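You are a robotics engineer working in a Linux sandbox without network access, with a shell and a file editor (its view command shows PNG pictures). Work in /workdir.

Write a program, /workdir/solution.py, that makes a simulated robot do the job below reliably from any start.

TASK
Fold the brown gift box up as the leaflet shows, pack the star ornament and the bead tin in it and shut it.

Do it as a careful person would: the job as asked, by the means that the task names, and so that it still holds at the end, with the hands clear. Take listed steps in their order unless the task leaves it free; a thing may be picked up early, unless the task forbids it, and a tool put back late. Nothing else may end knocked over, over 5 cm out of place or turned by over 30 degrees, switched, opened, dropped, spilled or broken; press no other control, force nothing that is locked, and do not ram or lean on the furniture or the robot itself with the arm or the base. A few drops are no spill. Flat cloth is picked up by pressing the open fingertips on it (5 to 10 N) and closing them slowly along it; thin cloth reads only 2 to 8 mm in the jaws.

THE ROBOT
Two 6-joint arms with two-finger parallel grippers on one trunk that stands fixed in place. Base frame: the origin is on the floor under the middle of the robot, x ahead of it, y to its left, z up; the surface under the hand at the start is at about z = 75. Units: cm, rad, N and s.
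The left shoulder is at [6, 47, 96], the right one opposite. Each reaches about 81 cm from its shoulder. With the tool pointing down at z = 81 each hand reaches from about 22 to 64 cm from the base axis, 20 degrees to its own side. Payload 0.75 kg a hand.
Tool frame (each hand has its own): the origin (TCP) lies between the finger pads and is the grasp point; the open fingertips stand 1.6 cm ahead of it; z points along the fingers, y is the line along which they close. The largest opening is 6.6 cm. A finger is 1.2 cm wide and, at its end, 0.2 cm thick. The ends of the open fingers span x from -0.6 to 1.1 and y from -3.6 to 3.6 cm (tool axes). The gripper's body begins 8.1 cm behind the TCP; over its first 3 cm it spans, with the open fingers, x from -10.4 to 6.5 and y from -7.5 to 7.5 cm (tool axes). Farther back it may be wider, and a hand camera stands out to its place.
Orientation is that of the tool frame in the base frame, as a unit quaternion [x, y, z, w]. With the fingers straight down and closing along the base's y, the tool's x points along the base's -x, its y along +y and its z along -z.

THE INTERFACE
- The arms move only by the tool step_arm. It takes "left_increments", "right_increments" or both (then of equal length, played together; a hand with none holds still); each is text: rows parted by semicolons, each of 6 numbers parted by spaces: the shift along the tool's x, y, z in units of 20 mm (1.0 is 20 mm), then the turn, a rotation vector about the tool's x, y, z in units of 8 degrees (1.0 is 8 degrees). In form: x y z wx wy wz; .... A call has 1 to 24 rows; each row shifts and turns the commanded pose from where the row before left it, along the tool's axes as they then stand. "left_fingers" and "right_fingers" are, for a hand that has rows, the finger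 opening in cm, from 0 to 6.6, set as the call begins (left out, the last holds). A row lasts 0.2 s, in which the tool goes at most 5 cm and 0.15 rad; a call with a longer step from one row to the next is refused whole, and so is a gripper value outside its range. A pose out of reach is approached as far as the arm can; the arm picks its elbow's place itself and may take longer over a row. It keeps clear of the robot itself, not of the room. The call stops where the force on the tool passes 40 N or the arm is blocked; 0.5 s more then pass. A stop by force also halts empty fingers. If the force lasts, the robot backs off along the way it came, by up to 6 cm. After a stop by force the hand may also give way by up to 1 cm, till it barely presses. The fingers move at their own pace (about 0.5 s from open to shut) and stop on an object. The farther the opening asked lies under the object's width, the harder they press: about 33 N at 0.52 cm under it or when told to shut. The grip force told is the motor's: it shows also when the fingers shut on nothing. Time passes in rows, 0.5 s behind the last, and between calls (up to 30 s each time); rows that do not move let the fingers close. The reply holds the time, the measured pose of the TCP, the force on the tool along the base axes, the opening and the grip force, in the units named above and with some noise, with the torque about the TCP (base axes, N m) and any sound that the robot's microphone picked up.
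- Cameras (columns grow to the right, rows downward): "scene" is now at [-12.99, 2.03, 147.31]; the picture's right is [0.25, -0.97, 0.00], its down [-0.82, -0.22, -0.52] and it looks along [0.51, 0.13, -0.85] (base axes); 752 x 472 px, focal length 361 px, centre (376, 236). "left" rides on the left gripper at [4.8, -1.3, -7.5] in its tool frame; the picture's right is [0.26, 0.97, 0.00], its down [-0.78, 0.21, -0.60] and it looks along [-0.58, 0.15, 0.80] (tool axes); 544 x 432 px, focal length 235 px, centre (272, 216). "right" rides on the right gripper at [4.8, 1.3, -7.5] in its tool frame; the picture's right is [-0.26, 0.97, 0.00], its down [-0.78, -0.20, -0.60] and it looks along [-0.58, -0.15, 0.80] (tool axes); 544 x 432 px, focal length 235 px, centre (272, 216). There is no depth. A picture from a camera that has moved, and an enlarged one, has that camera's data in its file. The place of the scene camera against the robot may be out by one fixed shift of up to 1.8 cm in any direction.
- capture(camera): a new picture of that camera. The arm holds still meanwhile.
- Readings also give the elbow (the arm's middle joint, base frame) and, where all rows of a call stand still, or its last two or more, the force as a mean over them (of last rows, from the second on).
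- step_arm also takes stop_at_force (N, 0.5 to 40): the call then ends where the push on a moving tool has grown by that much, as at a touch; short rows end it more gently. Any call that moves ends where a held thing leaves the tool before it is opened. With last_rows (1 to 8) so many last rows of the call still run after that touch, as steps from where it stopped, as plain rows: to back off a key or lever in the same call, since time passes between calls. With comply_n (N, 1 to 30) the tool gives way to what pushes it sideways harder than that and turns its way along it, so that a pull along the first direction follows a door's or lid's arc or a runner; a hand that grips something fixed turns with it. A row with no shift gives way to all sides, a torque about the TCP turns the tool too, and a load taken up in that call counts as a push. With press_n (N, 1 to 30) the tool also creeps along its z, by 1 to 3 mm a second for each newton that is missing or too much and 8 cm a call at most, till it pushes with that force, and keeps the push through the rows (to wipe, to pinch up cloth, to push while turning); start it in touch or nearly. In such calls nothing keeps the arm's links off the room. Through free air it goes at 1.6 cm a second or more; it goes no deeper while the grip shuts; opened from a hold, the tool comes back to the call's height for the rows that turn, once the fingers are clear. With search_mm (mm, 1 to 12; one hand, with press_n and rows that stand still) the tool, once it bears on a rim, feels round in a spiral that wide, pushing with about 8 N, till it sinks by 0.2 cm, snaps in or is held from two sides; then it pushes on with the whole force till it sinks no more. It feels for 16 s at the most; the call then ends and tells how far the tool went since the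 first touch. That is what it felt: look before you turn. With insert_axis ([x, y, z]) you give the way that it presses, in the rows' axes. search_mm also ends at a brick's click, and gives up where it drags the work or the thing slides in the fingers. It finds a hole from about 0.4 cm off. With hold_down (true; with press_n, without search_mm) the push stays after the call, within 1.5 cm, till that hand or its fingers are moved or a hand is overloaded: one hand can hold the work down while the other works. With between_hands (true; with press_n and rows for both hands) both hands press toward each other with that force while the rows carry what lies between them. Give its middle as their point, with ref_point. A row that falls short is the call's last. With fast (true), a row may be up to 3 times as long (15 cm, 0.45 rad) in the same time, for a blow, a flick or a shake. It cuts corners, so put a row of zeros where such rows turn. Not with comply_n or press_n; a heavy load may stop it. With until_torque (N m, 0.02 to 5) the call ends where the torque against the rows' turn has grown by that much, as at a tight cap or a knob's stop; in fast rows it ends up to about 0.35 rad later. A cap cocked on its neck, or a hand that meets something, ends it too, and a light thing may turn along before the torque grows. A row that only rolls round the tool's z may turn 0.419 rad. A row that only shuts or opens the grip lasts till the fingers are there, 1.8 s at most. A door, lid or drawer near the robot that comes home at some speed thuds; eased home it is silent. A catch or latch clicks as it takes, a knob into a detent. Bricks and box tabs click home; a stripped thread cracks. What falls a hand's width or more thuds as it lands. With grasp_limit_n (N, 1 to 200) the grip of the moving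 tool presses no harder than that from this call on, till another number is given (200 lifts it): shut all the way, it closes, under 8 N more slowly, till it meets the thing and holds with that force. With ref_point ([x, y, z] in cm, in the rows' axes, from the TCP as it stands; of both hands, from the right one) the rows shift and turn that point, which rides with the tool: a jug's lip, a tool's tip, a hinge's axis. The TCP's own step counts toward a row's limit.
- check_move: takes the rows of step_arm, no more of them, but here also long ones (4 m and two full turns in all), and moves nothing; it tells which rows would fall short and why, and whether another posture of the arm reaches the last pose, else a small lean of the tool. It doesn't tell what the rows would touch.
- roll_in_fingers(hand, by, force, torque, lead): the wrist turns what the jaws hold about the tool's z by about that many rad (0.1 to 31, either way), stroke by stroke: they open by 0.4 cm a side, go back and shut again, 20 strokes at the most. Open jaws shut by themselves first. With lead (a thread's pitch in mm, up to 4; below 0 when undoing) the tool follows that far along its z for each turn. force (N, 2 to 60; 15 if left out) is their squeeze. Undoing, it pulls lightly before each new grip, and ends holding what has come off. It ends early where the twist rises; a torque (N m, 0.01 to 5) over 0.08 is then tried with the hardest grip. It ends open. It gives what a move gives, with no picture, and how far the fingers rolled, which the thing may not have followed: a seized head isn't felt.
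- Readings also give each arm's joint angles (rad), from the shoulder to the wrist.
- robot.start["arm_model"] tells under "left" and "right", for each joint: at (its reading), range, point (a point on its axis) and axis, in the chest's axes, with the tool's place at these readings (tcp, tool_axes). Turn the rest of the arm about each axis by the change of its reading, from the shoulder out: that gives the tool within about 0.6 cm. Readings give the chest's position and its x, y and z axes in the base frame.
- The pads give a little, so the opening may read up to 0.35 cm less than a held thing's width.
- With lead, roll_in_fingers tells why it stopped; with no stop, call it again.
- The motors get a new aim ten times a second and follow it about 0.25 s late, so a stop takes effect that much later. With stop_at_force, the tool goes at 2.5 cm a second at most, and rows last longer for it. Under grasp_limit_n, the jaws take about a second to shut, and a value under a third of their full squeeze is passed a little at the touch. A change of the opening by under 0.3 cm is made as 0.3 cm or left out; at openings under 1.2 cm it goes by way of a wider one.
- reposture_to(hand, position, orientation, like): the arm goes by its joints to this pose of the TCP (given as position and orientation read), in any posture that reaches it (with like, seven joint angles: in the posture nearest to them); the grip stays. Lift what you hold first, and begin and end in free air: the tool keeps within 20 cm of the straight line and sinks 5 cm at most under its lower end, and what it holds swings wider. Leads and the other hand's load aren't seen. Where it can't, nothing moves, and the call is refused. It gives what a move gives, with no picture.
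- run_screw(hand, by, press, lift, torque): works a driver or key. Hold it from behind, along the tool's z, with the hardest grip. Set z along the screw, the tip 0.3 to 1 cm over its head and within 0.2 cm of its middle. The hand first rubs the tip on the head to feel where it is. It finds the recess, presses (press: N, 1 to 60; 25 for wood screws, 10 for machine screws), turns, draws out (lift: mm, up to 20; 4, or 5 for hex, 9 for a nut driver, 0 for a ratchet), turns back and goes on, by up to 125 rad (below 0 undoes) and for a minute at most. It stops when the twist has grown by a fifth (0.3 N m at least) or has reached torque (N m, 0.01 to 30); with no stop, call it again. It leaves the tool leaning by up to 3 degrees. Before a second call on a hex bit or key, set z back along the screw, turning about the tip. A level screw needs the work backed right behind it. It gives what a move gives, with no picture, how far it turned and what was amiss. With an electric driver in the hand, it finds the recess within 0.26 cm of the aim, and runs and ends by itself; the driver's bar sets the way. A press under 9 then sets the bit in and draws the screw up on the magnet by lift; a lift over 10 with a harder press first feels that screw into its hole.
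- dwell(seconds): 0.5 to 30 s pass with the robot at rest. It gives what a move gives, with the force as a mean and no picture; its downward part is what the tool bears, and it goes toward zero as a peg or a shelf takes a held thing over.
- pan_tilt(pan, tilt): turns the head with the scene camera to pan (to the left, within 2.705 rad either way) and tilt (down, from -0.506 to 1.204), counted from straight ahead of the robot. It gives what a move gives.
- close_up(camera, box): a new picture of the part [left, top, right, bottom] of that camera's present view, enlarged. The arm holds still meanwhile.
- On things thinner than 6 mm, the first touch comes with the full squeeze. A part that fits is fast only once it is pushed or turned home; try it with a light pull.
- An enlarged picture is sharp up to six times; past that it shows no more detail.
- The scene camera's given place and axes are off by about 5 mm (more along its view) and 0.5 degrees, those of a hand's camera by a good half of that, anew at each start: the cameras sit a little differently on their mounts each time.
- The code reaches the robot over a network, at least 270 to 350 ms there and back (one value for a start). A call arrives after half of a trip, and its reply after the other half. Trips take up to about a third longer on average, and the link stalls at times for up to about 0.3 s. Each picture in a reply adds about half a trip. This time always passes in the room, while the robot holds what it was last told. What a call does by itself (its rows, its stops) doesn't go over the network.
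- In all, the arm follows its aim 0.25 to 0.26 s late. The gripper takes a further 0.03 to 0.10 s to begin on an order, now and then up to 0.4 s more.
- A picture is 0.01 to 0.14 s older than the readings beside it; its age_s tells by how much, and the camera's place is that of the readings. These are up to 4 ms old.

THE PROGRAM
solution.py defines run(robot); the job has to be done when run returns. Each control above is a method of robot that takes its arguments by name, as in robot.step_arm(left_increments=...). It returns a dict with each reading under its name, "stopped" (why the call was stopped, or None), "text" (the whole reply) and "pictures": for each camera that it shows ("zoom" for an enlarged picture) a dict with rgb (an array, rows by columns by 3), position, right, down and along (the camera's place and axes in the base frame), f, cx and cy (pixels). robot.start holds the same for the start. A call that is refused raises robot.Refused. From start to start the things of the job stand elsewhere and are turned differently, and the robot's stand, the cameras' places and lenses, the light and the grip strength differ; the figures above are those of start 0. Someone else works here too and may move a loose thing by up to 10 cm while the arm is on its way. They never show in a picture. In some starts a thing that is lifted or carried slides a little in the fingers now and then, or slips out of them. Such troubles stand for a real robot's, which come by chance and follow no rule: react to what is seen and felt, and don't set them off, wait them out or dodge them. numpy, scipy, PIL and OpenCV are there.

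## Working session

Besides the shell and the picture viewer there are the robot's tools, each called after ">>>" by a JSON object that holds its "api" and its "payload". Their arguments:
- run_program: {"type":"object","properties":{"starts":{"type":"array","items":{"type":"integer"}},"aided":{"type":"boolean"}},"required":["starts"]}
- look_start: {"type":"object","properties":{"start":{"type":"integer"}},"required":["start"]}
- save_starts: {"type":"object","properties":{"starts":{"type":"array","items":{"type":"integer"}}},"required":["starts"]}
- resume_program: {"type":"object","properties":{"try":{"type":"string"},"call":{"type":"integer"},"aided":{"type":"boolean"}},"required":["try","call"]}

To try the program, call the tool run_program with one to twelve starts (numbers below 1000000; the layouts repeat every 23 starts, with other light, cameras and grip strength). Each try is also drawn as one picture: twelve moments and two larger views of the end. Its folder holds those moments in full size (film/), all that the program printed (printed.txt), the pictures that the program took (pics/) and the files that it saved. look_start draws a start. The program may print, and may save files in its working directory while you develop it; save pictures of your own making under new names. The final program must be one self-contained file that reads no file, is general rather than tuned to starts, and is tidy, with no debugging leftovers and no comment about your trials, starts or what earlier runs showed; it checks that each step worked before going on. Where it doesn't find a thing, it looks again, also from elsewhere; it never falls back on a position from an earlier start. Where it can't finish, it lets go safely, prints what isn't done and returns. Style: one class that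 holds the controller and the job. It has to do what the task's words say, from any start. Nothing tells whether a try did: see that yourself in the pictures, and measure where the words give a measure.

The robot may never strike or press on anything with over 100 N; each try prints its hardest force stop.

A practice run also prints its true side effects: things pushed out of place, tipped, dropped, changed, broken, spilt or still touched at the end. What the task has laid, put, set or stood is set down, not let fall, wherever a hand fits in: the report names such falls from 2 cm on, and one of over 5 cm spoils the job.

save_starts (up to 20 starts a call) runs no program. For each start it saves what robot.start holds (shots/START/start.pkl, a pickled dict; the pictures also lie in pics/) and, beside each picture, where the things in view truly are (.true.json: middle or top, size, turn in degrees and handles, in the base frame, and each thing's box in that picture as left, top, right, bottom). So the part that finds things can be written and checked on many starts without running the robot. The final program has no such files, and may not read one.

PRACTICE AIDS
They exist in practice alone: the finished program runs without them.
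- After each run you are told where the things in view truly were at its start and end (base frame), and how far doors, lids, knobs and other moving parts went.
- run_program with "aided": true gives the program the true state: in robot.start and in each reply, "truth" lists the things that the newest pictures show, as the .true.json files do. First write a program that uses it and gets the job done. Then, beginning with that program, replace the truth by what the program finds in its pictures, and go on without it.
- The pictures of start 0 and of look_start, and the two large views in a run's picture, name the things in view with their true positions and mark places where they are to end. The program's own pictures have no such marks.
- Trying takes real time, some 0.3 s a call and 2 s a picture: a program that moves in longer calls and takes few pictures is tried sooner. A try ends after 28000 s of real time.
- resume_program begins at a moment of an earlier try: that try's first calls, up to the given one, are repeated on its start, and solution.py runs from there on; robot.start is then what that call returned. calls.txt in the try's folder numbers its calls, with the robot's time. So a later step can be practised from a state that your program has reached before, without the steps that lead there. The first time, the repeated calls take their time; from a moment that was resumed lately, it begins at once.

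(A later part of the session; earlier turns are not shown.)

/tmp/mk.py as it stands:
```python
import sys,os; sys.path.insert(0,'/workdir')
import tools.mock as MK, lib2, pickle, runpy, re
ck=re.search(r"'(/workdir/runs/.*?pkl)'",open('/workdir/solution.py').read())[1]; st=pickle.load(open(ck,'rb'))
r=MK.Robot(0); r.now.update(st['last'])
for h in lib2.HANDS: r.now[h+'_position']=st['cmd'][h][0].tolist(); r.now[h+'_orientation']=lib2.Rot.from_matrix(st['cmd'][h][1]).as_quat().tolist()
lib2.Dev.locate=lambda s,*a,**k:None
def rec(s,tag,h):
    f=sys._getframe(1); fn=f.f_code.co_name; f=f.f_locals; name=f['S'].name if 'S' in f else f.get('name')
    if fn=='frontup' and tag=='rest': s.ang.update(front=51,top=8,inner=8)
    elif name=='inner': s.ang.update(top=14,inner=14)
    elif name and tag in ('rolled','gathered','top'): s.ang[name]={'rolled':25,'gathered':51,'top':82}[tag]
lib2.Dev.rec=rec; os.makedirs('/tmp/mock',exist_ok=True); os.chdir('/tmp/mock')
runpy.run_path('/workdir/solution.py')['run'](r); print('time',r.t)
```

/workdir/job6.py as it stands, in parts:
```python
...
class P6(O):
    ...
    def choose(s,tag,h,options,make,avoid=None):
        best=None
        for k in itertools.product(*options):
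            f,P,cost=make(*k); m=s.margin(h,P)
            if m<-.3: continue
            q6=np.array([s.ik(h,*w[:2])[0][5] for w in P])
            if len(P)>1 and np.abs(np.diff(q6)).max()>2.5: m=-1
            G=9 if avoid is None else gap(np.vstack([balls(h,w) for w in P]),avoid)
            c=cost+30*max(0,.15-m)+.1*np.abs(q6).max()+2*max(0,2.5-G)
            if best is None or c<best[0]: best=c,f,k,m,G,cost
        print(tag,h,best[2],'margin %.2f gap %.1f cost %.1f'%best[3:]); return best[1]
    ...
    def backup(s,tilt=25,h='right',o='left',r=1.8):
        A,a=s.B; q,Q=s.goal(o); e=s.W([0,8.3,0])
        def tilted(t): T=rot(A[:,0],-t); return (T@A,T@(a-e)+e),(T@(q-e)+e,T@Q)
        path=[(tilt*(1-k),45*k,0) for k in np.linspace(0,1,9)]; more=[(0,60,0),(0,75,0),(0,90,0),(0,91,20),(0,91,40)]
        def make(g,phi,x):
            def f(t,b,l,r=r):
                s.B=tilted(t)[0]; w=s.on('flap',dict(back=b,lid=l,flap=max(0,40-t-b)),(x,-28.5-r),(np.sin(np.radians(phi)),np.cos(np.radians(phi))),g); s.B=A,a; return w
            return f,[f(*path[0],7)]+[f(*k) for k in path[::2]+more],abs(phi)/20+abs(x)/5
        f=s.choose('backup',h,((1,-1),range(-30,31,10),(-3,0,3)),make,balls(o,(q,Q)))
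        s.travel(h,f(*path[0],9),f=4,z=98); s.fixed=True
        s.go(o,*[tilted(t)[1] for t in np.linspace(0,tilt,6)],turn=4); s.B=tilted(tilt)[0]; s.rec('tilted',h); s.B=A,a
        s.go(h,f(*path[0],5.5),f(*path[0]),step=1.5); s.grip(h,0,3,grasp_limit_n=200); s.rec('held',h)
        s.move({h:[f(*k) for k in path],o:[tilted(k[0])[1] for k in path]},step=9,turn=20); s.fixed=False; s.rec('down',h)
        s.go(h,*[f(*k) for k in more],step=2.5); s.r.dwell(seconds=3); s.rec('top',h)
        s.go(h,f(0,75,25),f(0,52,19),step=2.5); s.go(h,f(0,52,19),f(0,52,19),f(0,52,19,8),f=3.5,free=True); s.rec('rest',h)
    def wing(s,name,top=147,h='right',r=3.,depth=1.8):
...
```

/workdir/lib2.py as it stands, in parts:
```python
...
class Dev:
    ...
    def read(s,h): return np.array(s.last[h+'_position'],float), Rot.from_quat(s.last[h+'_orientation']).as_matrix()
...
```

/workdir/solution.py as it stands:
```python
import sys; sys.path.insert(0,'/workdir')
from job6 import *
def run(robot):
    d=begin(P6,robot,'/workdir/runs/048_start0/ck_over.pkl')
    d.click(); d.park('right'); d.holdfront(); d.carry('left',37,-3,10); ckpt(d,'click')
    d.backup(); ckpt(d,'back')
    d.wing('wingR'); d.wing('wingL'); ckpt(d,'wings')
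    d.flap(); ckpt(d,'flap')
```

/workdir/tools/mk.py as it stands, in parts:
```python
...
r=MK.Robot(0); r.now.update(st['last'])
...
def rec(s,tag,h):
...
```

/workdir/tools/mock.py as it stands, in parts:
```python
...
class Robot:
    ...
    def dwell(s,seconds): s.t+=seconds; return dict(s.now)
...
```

```bash
cd /workdir; python - <<'E'
s=open('job6.py').read()
s=s.replace("more=[(0,60,0),(0,75,0),(0,90,0),(0,91,20),(0,91,40)]","more=[(0,60,0),(0,75,0),(0,91,3)]; lid=[(0,75,22),(0,56,45)]")
s=s.replace("path[::2]+more]","path[::2]+more+lid]")
s=s.replace("s.go(h,f(0,75,25),f(0,52,19),step=2.5);","s.go(h,*[f(*k) for k in lid],step=2.5); s.r.dwell(seconds=2); s.rec('lid',h); s.go(h,f(0,52,19),step=2.5);")
s=s.replace("            c=cost+30*max","            if os.environ.get('V'): print(k,'%.2f %.1f %.1f'%(m,G,cost),np.abs(q6).max())\n            c=cost+30*max")
open('job6.py','w').write(s)
E
V=1 python tools/mk.py 2>&1 | grep -v taken | sed -n '/CKPT click/,/CKPT wings/p' | cut -c1-60
```

```text
CKPT click call 293 t 522.1
(1, -30, -3) -0.12 4.5 2.1 0.7454696528906278
(1, -30, 0) -0.30 5.7 1.5 0.7420832831546762
(1, -20, -3) 0.13 4.7 1.6 0.6965141063267352
(1, -20, 0) -0.08 5.3 1.0 0.6778870914218363
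(1, -10, -3) 0.34 5.0 1.1 0.7013374895811605
(1, -10, 0) 0.23 5.1 0.5 0.6603458043699435
(1, -10, 3) -0.05 6.0 1.1 0.6177862485268191
(1, 0, -3) 0.54 5.5 0.6 0.7404465113203446
(1, 0, 0) 0.48 5.0 0.0 0.6916314042192995
(1, 0, 3) 0.27 5.5 0.6 0.6417544605469061
(1, 10, -3) 0.59 6.1 1.1 0.8123385967536734
(1, 10, 0) 0.62 5.2 0.5 0.7570551671250451
(1, 10, 3) 0.62 5.0 1.1 0.7021921716528168
(1, 20, -3) 0.35 6.8 1.6 0.9208521917708368
(1, 20, 0) 0.38 5.5 1.0 0.8594462579824476
(1, 20, 3) 0.41 4.8 1.6 0.7988145977236287
(1, 30, -3) 0.10 7.6 2.1 1.0904098138825093
(1, 30, 0) 0.13 5.9 1.5 1.0508554007837125
(1, 30, 3) 0.16 4.7 2.1 1.0013325537120548
backup right (1, 0, 0) margin 0.48 gap 5.0 cost 0.0
CKPT back call 304 t 522.1
(1, 0) 0.26 14.6 3.2 2.733724261674563
(1, 8) 0.20 14.5 1.7 2.796007048915924
(1, 16) 0.15 13.1 0.5 2.839693816875366
(1, 24) 0.05 11.8 0.8 2.871674737926273
(1, 32) -0.08 10.6 2.8 2.8957915087668793
(-1, 0) 0.05 13.7 2.9 2.9776289241211624
(-1, 8) 0.12 11.7 1.6 2.9086786015426718
(-1, 16) 0.22 9.7 0.7 2.7821459406425433
(-1, 24) 0.04 7.8 1.2 2.5051262295433236
(-1, 32) -0.08 6.0 4.1 1.9827741081930494
wingR right (1, 16) margin 0.15 gap 13.1 cost 0.5
(1, 0) 0.58 13.5 2.9 2.4047249549232874
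(1, 8) 0.39 11.4 1.6 2.298541198672603
(1, 16) -0.00 9.4 0.7 2.1484108227825693
wingL right (1, 8) margin 0.39 gap 11.4 cost 1.6
CKPT wings call 326 t 522.1
```

>>> {"api": "resume_program", "payload": {"try": "048_start0", "call": 276, "aided": true}}

```text
start 0: the program crashed; ended at 585 s after 37 calls; force stops 0; side effects: gift box front is still touched; gift box inner is still touched; picture: runs/051_start0/film.png
truly, at the start (base frame, cm): brown gift box middle [42.7, -3.7, 75.1], turned 168.0 degrees; star ornament middle [35.1, 19.8, 76.4], turned -58.0 degrees; brown gift box inside top [42.7, -3.9, 75.3], turned 168.0 degrees; bead tin middle [43.7, 23.2, 76.4], turned -68.0 degrees; brown gift box right back ear middle [30.6, -12.1, 75.1], turned to 0.0 degrees (shut 90.0, open 0.0); ornament board middle [39.5, 21.5, 75.3], turned -68.0 degrees; brown gift box right side middle [32.7, -1.6, 75.1], turned to -0.0 degrees (shut 90.0, open 0.0); brown gift box right front ear middle [35.0, 8.9, 75.1], turned to -0.0 degrees (shut 90.0, open 0.0); brown gift box back wall middle [40.5, -14.2, 75.1], turned to -0.0 degrees (shut 90.0, open 0.0); brown gift box inner wall middle [46.1, 12.4, 75.1], turned to 0.0 degrees (shut 90.0, open 0.0); brown gift box right lid wing middle [29.4, -22.6, 75.1], turned to 0.0 degrees (shut 90.0, open 0.0); brown gift box wall top middle [45.5, 9.6, 75.1], turned to -0.0 degrees (shut 90.0, open 0.0); brown gift box front wall middle [44.9, 6.8, 75.1], turned to -0.0 degrees (shut 90.0, open 0.0); folded yellow t-shirt middle [40.0, 41.5, 78.1], turned -89.0 degrees; brown gift box lid middle [38.4, -24.2, 75.1], turned to 0.0 degrees (shut 90.0, open 0.0); folded red t-shirt middle [41.0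, 41.9, 76.0], turned -91.0 degrees
truly, at the end (base frame, cm): brown gift box middle [37.3, -3.2, 75.2], turned -170.0 degrees; star ornament middle [35.0, 20.0, 76.4], turned -60.0 degrees; brown gift box inside top [37.3, -3.4, 75.3], turned -170.0 degrees; bead tin middle [43.7, 23.2, 76.4], turned -70.0 degrees; brown gift box inner wall middle [36.0, 4.2, 77.8], turned to 93.0 degrees (shut 90.0, open 0.0); brown gift box front wall middle [35.9, 4.9, 77.7], turned to 89.5 degrees (shut 90.0, open 0.0); brown gift box wall top middle [35.9, 4.5, 80.3], turned to 87.5 degrees (shut 90.0, open 0.0); brown gift box left side middle [44.9, -1.9, 77.7], turned to 89.1 degrees (shut 90.0, open 0.0); brown gift box right side middle [29.8, -4.5, 77.7], turned to 91.2 degrees (shut 90.0, open 0.0); brown gift box left back ear middle [43.6, -10.6, 77.7], turned to 78.8 degrees (shut 90.0, open 0.0); brown gift box right back ear middle [34.0, -12.3, 77.6], turned to 78.5 degrees (shut 90.0, open 0.0); ornament board middle [39.4, 21.7, 75.3], turned -70.0 degrees; brown gift box back wall middle [39.1, -13.8, 75.2], turned to -0.1 degrees (shut 90.0, open 0.0); brown gift box lid middle [40.9, -23.8, 75.1], turned to 0.0 degrees (shut 90.0, open 0.0); brown gift box right lid wing middle [31.9, -25.7, 75.2], turned to 0.7 degrees (shut 90.0, open 0.0); brown gift box left lid wing middle [50.0, -22.5, 75.2], turned to 0.5 degrees (shut 90.0, open 0.0)
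truly, parts that move: brown gift box right back ear turns from 90 (shut) to 0 (open) degrees: 0 at the start, 0 to 78.5 on the way, 78.5 at the end; brown gift box right side turns from 90 (shut) to 0 (open) degrees: -0 at the start, -0 to 91.8 on the way, 91.2 at the end; brown gift box right front ear turns from 90 (shut) to 0 (open) degrees: -0 at the start, -0 to -0 on the way, -0 at the end; brown gift box back wall turns from 90 (shut) to 0 (open) degrees: -0 at the start, -1.8 to -0 on the way, -0.1 at the end; brown gift box inner wall turns from 90 (shut) to 0 (open) degrees: 0 at the start, 0 to 121.2 on the way, 93 at the end; brown gift box right lid wing turns from 90 (shut) to 0 (open) degrees: 0 at the start, 0 to 0.8 on the way, 0.7 at the end; brown gift box wall top turns from 90 (shut) to 0 (open) degrees: -0 at the start, -0 to 89.7 on the way, 87.5 at the end; brown gift box front wall turns from 90 (shut) to 0 (open) degrees: -0 at the start, -0 to 90.5 on the way, 89.5 at the end
TEXT ['heard: click, click']
clicked box [36.2, -7.2, 75.2] -166.0 0 front=89 top=88 inner=91 sideL=89 bearL=79 sideR=91 bearR=78 op 0.0 3.8 miss [-0.1  -0.1   0.01]
hold left (1, 0, 0) margin 0.31 gap 9.0 cost 0.1
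front held box [36.3, -7.2, 75.1] -166.0 0 front=90 top=88 inner=93 sideL=89 bearL=79 sideR=91 bearR=78 op 0.86 33.0 miss [0.11 0.07 0.12]
CKPT click call 296 t 554.1
backup right (1, 0, 0) margin 0.48 gap 5.0 cost 0.0
tilted box [36.9, -2.3, 78.6] -170.0 25 front=90 top=88 inner=93 back=-2 sideL=89 bearL=79 sideR=91 bearR=78 op 4.02 0.0 miss [-0.28  0.32 -0.01]
held box [36.9, -2.3, 78.7] -170.0 25 front=90 top=88 inner=93 lid=-2 sideL=89 bearL=79 sideR=91 bearR=78 op 0.0 25.4 miss [ 0.1   0.28 -0.13]
down box [37.3, -3.1, 75.2] -170.0 0 front=90 top=88 inner=93 sideL=89 fearL=90 bearL=79 sideR=91 bearR=78 op 0.0 25.6 miss [-0.14  0.28 -0.09]
top box [37.3, -3.1, 75.2] -170.0 0 front=90 top=88 inner=93 sideL=89 bearL=79 sideR=91 bearR=78 op 0.0 25.8 miss [-0.1   0.14 -0.15]
lid box [37.3, -3.2, 75.2] -170.0 0 front=90 top=88 inner=93 sideL=89 bearL=79 sideR=91 bearR=78 op 0.0 26.3 miss [ 0.17  0.09 -0.03]
rest box [37.3, -3.2, 75.2] -170.0 0 front=90 top=88 inner=93 sideL=89 bearL=79 sideR=91 bearR=78 op 3.51 0.0 miss [ 0.04  0.01 -0.28]
CKPT back call 313 t 584.6
Traceback (most recent call last):
  File "solution.py", line 7, in run
    d.wing('wingR'); d.wing('wingL'); ckpt(d,'wings')
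    ~~~~~~^^^^^^^^^
  File "/workdir/job6.py", line 52, in wing
    f=s.choose(name,h,((1,-1),(0,8,16,24,32)),make,balls(other(h),s.goal(other(h))))
  File "/workdir/job6.py", line 17, in choose
    print(tag,h,best[2],'margin %.2f gap %.1f cost %.1f'%best[3:]); return best[1]
                ~~~~^^^
TypeError: 'NoneType' object is not subscriptable
```

```bash
cd /workdir; ls; ls runs/051_start0; cat solution.py
```

```text
__pycache__
arm.py
box.py
dev.py
job.py
job2.py
job3.py
job4.py
job5.py
job6.py
kin.py
lib.py
lib2.py
m.png
pics
prim.py
runs
shots
solution.py
start0
tools
vk.py
calls.txt
ck_back.pkl
ck_click.pkl
film
film.png
moves.pkl
pics
printed.txt
r50.pkl
r50.png
r51.pkl
r51.png
r52.pkl
r52.png
r53.pkl
r53.png
r54.pkl
r54.png
r55.pkl
r55.png
r56.pkl
r56.png
r57.pkl
r57.png
solution.py
import sys; sys.path.insert(0,'/workdir')
from job6 import *
def run(robot):
    d=begin(P6,robot,'/workdir/runs/048_start0/ck_over.pkl')
    d.click(); d.park('right'); d.holdfront(); d.carry('left',37,-3,10); ckpt(d,'click')
    d.backup(); ckpt(d,'back')
    d.wing('wingR'); d.wing('wingL'); ckpt(d,'wings')
    d.flap(); ckpt(d,'flap')
```

```bash
cd /workdir; cat arm.py; cat vk.py; cat lib.py
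```

```text
import numpy as np
from scipy.spatial.transform import Rotation as Rot
UPPER,FORE,HAND,CRANK=30.585,30.0,19.98,0.1958
LIMITS=np.array([[-3.05,3.05],[-1.81,1.22],[.035,3.1],[-3.05,3.05],[-1.83,2.199],[-3.05,3.05]])
SH={'left':np.array([6,47,96.]),'right':np.array([6,-47,96.])}
def Rz(a): c,s=np.cos(a),np.sin(a); return np.array([[c,-s,0],[s,c,0],[0,0,1.]])
def Ry(a): c,s=np.cos(a),np.sin(a); return np.array([[c,0,s],[0,1,0],[-s,0,c]])
def fk(h,q,full=False):
    A=Rz(q[0]); e=SH[h]+UPPER*(A@Ry(q[1]+CRANK))[:,2]; B=A@Ry(q[1]+q[2]); w=e+FORE*B[:,2]
    C=B@Rz(q[3]); R=C@Ry(q[4])@Rz(q[5]); p=w+HAND*R[:,2]
    if not full: return p,R
    return p,R,np.array([SH[h],SH[h],e,w,w,w]),np.array([A[:,2],A[:,1],A[:,1],B[:,2],C[:,1],R[:,2]])
def ik(h,p,R):
    w=p-HAND*R[:,2]-SH[h]; D=np.linalg.norm(w); slack=UPPER+FORE-D; D=min(D,UPPER+FORE-1e-6)
    g=np.arctan2(np.hypot(w[0],w[1]),w[2])
    a=g-np.arccos((UPPER**2+D*D-FORE**2)/(2*UPPER*D)); b=g+np.arccos((FORE**2+D*D-UPPER**2)/(2*FORE*D))
    q0=np.arctan2(w[1],w[0]); M=(Rz(q0)@Ry(b)).T@R
    return np.array([q0,a-CRANK,b-a+CRANK,np.arctan2(M[1,2],M[0,2]),np.arccos(np.clip(M[2,2],-1,1)),np.arctan2(M[2,1],-M[2,0])]),slack
def jac(h,q):
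    p,R,P,A=fk(h,q,True); return np.vstack([np.cross(A,p-P).T,A.T])
"""vectorised kinematics for planning"""
import numpy as np
from arm import UPPER,FORE,HAND,CRANK,LIMITS,SH
def ikv(h,p,R):
    w=p-HAND*R[...,2]-SH[h]; D=np.linalg.norm(w,axis=-1); slack=UPPER+FORE-D; D=np.clip(D,1,UPPER+FORE-1e-6)
    g=np.arctan2(np.hypot(w[...,0],w[...,1]),w[...,2])
    a=g-np.arccos((UPPER**2+D*D-FORE**2)/(2*UPPER*D)); b=g+np.arccos((FORE**2+D*D-UPPER**2)/(2*FORE*D))
    q0=np.arctan2(w[...,1],w[...,0]); c,s,cb,sb=np.cos(q0),np.sin(q0),np.cos(b),np.sin(b)
    A=np.stack([np.stack([c*cb,s*cb,-sb],-1),np.stack([-s,c,0*c],-1),np.stack([c*sb,s*sb,cb],-1)],-2); M=A@R
    return np.stack([q0,a-CRANK,b-a+CRANK,np.arctan2(M[...,1,2],M[...,0,2]),np.arccos(np.clip(M[...,2,2],-1,1)),np.arctan2(M[...,2,1],-M[...,2,0])],-1),slack
def marginv(h,p,R):
    """p (...,n,3), R (...,n,3,3) -> min margin over n"""
    q,slack=ikv(h,p,R); back=p-12*R[...,2]
    m=np.minimum.reduce([(slack-.5)/8,q[...,4]-.3,(q-LIMITS[:,0]).min(-1)-.04,(LIMITS[:,1]-q).min(-1)-.04,np.maximum(back[...,0]-26,back[...,2]-87.5)/8]).min(-1)
    if p.shape[-2]>1: m=np.where(np.abs(np.diff(q,axis=-2)).max((-1,-2))>2.5,-1,m)
    return m
import numpy as np, cv2, pickle
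from scipy.spatial.transform import Rotation as Rot
from scipy.optimize import least_squares
def unit(v):
    v=np.asarray(v,float); return v/np.linalg.norm(v)
def rot(axis,deg): return Rot.from_rotvec(unit(axis)*np.radians(deg)).as_matrix()
def frame(z,y):
    z=unit(z); y=np.asarray(y,float); y=unit(y-z*(y@z)); return np.column_stack([np.cross(y,z),y,z])
def rv(R): return Rot.from_matrix(R).as_rotvec()
class Dev:
    def __init__(s,robot):
        s.r=robot; s.last=robot.start; s.cmd={h:s.read(h) for h in ('left','right')}; s.n=0
    def read(s,h):
        return np.array(s.last[h+'_position'],float), Rot.from_quat(s.last[h+'_orientation']).as_matrix()
    def force(s,h): return np.array(s.last[h+'_ft_force'])
    def rows(s,h,poses):
        p,R=s.cmd[h]; out=[]
        for q,Q in poses:
            out.append(np.r_[R.T@(q-p)/2, np.degrees(rv(R.T@Q))/8]); p,R=q,Q
        return ';'.join(' '.join('%.5f'%v for v in r) for r in out)
    def interp(s,a,b,step=3.0,ang=7.5,n=None):
        w=rv(a[1].T@b[1])
        if n is None: n=max(1,int(np.ceil(max(np.linalg.norm(b[0]-a[0])/step,np.degrees(np.linalg.norm(w))/ang))))
        return [(a[0]+(b[0]-a[0])*k/n, a[1]@Rot.from_rotvec(w*k/n).as_matrix()) for k in range(1,n+1)]
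    def play(s,paths,fingers={},**kw):
        n=max(len(v) for v in paths.values())
        paths={h:list(v)+[v[-1]]*(n-len(v)) for h,v in paths.items()}
        for i in range(0,n,24):
            a=dict(kw)
            for h,v in paths.items():
                a[h+'_increments']=s.rows(h,v[i:i+24])
                if h in fingers: a[h+'_fingers']=fingers[h]
            s.last=s.r.step_arm(**a); s.n+=1
            for h,v in paths.items(): s.cmd[h]=v[i:i+24][-1]
            if s.last['stopped'] or 'out of reach' in s.last['text']:
                print('STOPPED',s.last['stopped'])
                for h in paths: s.cmd[h]=s.read(h)
                return False
        return True
    def path(s,h,way,step=3.0,ang=7.5):
        out=[]; a=s.cmd[h]
        for p,R in way:
            b=(np.asarray(p,float),a[1] if R is None else R); out+=s.interp(a,b,step,ang); a=b
        return out
    def go(s,h,p,R=None,f=None,step=3.0,**kw):
        return s.play({h:s.path(h,[(p,R)],step)},{} if f is None else {h:f},**kw)
    def show(s,h,tag=''):
        p,R=s.read(h); q,Q=s.cmd[h]
        print(tag,h,'cmd',np.round(q,2),'read-cmd',np.round(p-q,2),'rot',np.round(np.degrees(rv(R@Q.T)),1),'F',s.force(h),'op',s.last[h+'_opening'],s.last[h+'_grasp_force'])
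    def pic(s,cam,name=None,box=None):
        r=s.r.capture(camera=cam) if box is None else s.r.close_up(camera=cam,box=[int(b) for b in box]); s.n+=1
        p=r['pictures'][cam if box is None else 'zoom']
        if 'truth' in r: s.truth={t['name'].replace('brown gift box','').strip() or 'box':t for t in r['truth']}
        if name:
            cv2.imwrite(name+'.png',p['rgb'][...,::-1]); pickle.dump((p,{k:v for k,v in s.last.items() if k!='pictures'},r.get('truth')),open(name+'.pkl','wb'))
        return p

from kin import Kin
import box as BX
from tools.tips import corners
np.set_printoptions(precision=2,suppress=True,linewidth=200)
UP=np.array([0,0,1.])
class Dev2(Dev):
    def __init__(s,robot):
        super().__init__(robot)
        s.kin={h:Kin(robot.start,h) for h in ('left','right')} if 'arm_model' in robot.start else None
        s.err={h:np.zeros(6) for h in ('left','right')}; s.mount={}; s.ang={}; s.op={'left':6.6,'right':6.6}
    def q(s,h): return np.array(s.last[h+'_joint angles'])[[0,1,3,4,5,6]]
    def calib(s,h,c):
        g=1 if h=='right' else -1
        right=np.array([-.2565*g,.9665,0]); along=unit([-.5765,-.153*g,.8027]); right=unit(right-along*(right@along))
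        cam=dict(position=np.array([4.82,1.29*g,-7.45]),right=right,along=along,down=np.cross(along,right),f=c['f'],cx=c['cx'],cy=c['cy'])
        u=corners(c,h)
        if h=='left': u[:,0]=543-u[:,0]
        P=np.array([(.9,-3.33*g,1.6),(-.15,-3.33*g,1.6),(.92,3.33*g,1.6),(-.15,3.33*g,1.6)])
        r=least_squares(lambda t:(BX.proj(dict(cam,position=t),P)-u).ravel(),cam['position'],loss='soft_l1')
        print('mount',h,r.x,np.abs(r.fun).max()); cam['position']=r.x; s.mount[h]=cam
    def handpic(s,h,name=None):
        c=s.pic(h,name); p,R=s.read(h); m=s.mount[h]
        c=dict(c,position=p+R@m['position'],right=R@m['right'],down=R@m['down'],along=R@m['along'])
        c['mask']=None
        dark=(cv2.GaussianBlur(c['rgb'],(0,0),1).max(2)<55).astype(np.uint8)
        c['mask']=cv2.dilate(cv2.morphologyEx(dark,cv2.MORPH_OPEN,np.ones((13,13))),np.ones((9,9))).astype('f')
        return c
    def setbox(s):
        t=s.truth['box']; s.B=BX.pose2(*t['centre'][:2],t['yaw']-180)
    def angles(s,tag='',cam='scene',name=None):
        s.pic(cam,name); N={'right side':'sideR','left side':'sideL','right front ear':'fearR','left front ear':'fearL','right back ear':'bearR','left back ear':'bearL','front wall':'front','wall top':'top','inner wall':'inner','back wall':'back','lid':'lid','lid flap':'flap','right lid wing':'wingR','left lid wing':'wingL'}
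        a={N[k]:t['now'] for k,t in s.truth.items() if k in N}; s.ang.update(a); b=s.truth.get('box',{})
        print(tag,'box',b.get('centre'),b.get('yaw'),b.get('tilt'),{k:v for k,v in a.items() if abs(v)>.5})
    def locate(s,h,name=None,**kw):
        c=s.handpic(h); p,R=s.read(h); F=BX.frames(s.B,s.ang)
        x,i=BX.fit_cam(F,c,p,s.err[h],**kw); s.err[h]=x
        print('err',h,x,i)
        if name: cv2.imwrite(name+'.png',BX.draw(F,BX.moved(c,x,p))[...,::-1])
    def W(s,p): return s.B[0]@np.asarray(p,float)+s.B[1]
    def V(s,v): return s.B[0]@np.asarray(v,float)
    def true(s,h):
        p,R=s.read(h); e=s.err[h]; return p+e[:3],Rot.from_rotvec(np.radians(e[3:])).as_matrix()@R
    def tipB(s,h,tip):
        p,R=s.true(h); return s.B[0].T@(p+R@np.asarray(tip)-s.B[1])
    def aim(s,h,pB,RB,tip):
        """command pose that puts tool point tip at box point pB"""
        R=s.B[0]@RB; p=s.W(pB)-R@np.asarray(tip,float); e=s.err[h]
        return p-e[:3],Rot.from_rotvec(-np.radians(e[3:])).as_matrix()@R
    def goB(s,h,pB,RB,tip,**kw): return s.go(h,*s.aim(h,pB,RB,tip),**kw)
    def play(s,paths,fingers={},**kw):
        ok=super().play(paths,fingers,**kw)
        extra=[l for l in s.last['text'].split('\n') if not l.startswith(('time_s','left_','right_','chest','head pan','left joints','right joints'))]
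        if extra: print('TEXT',extra)
        return ok
```

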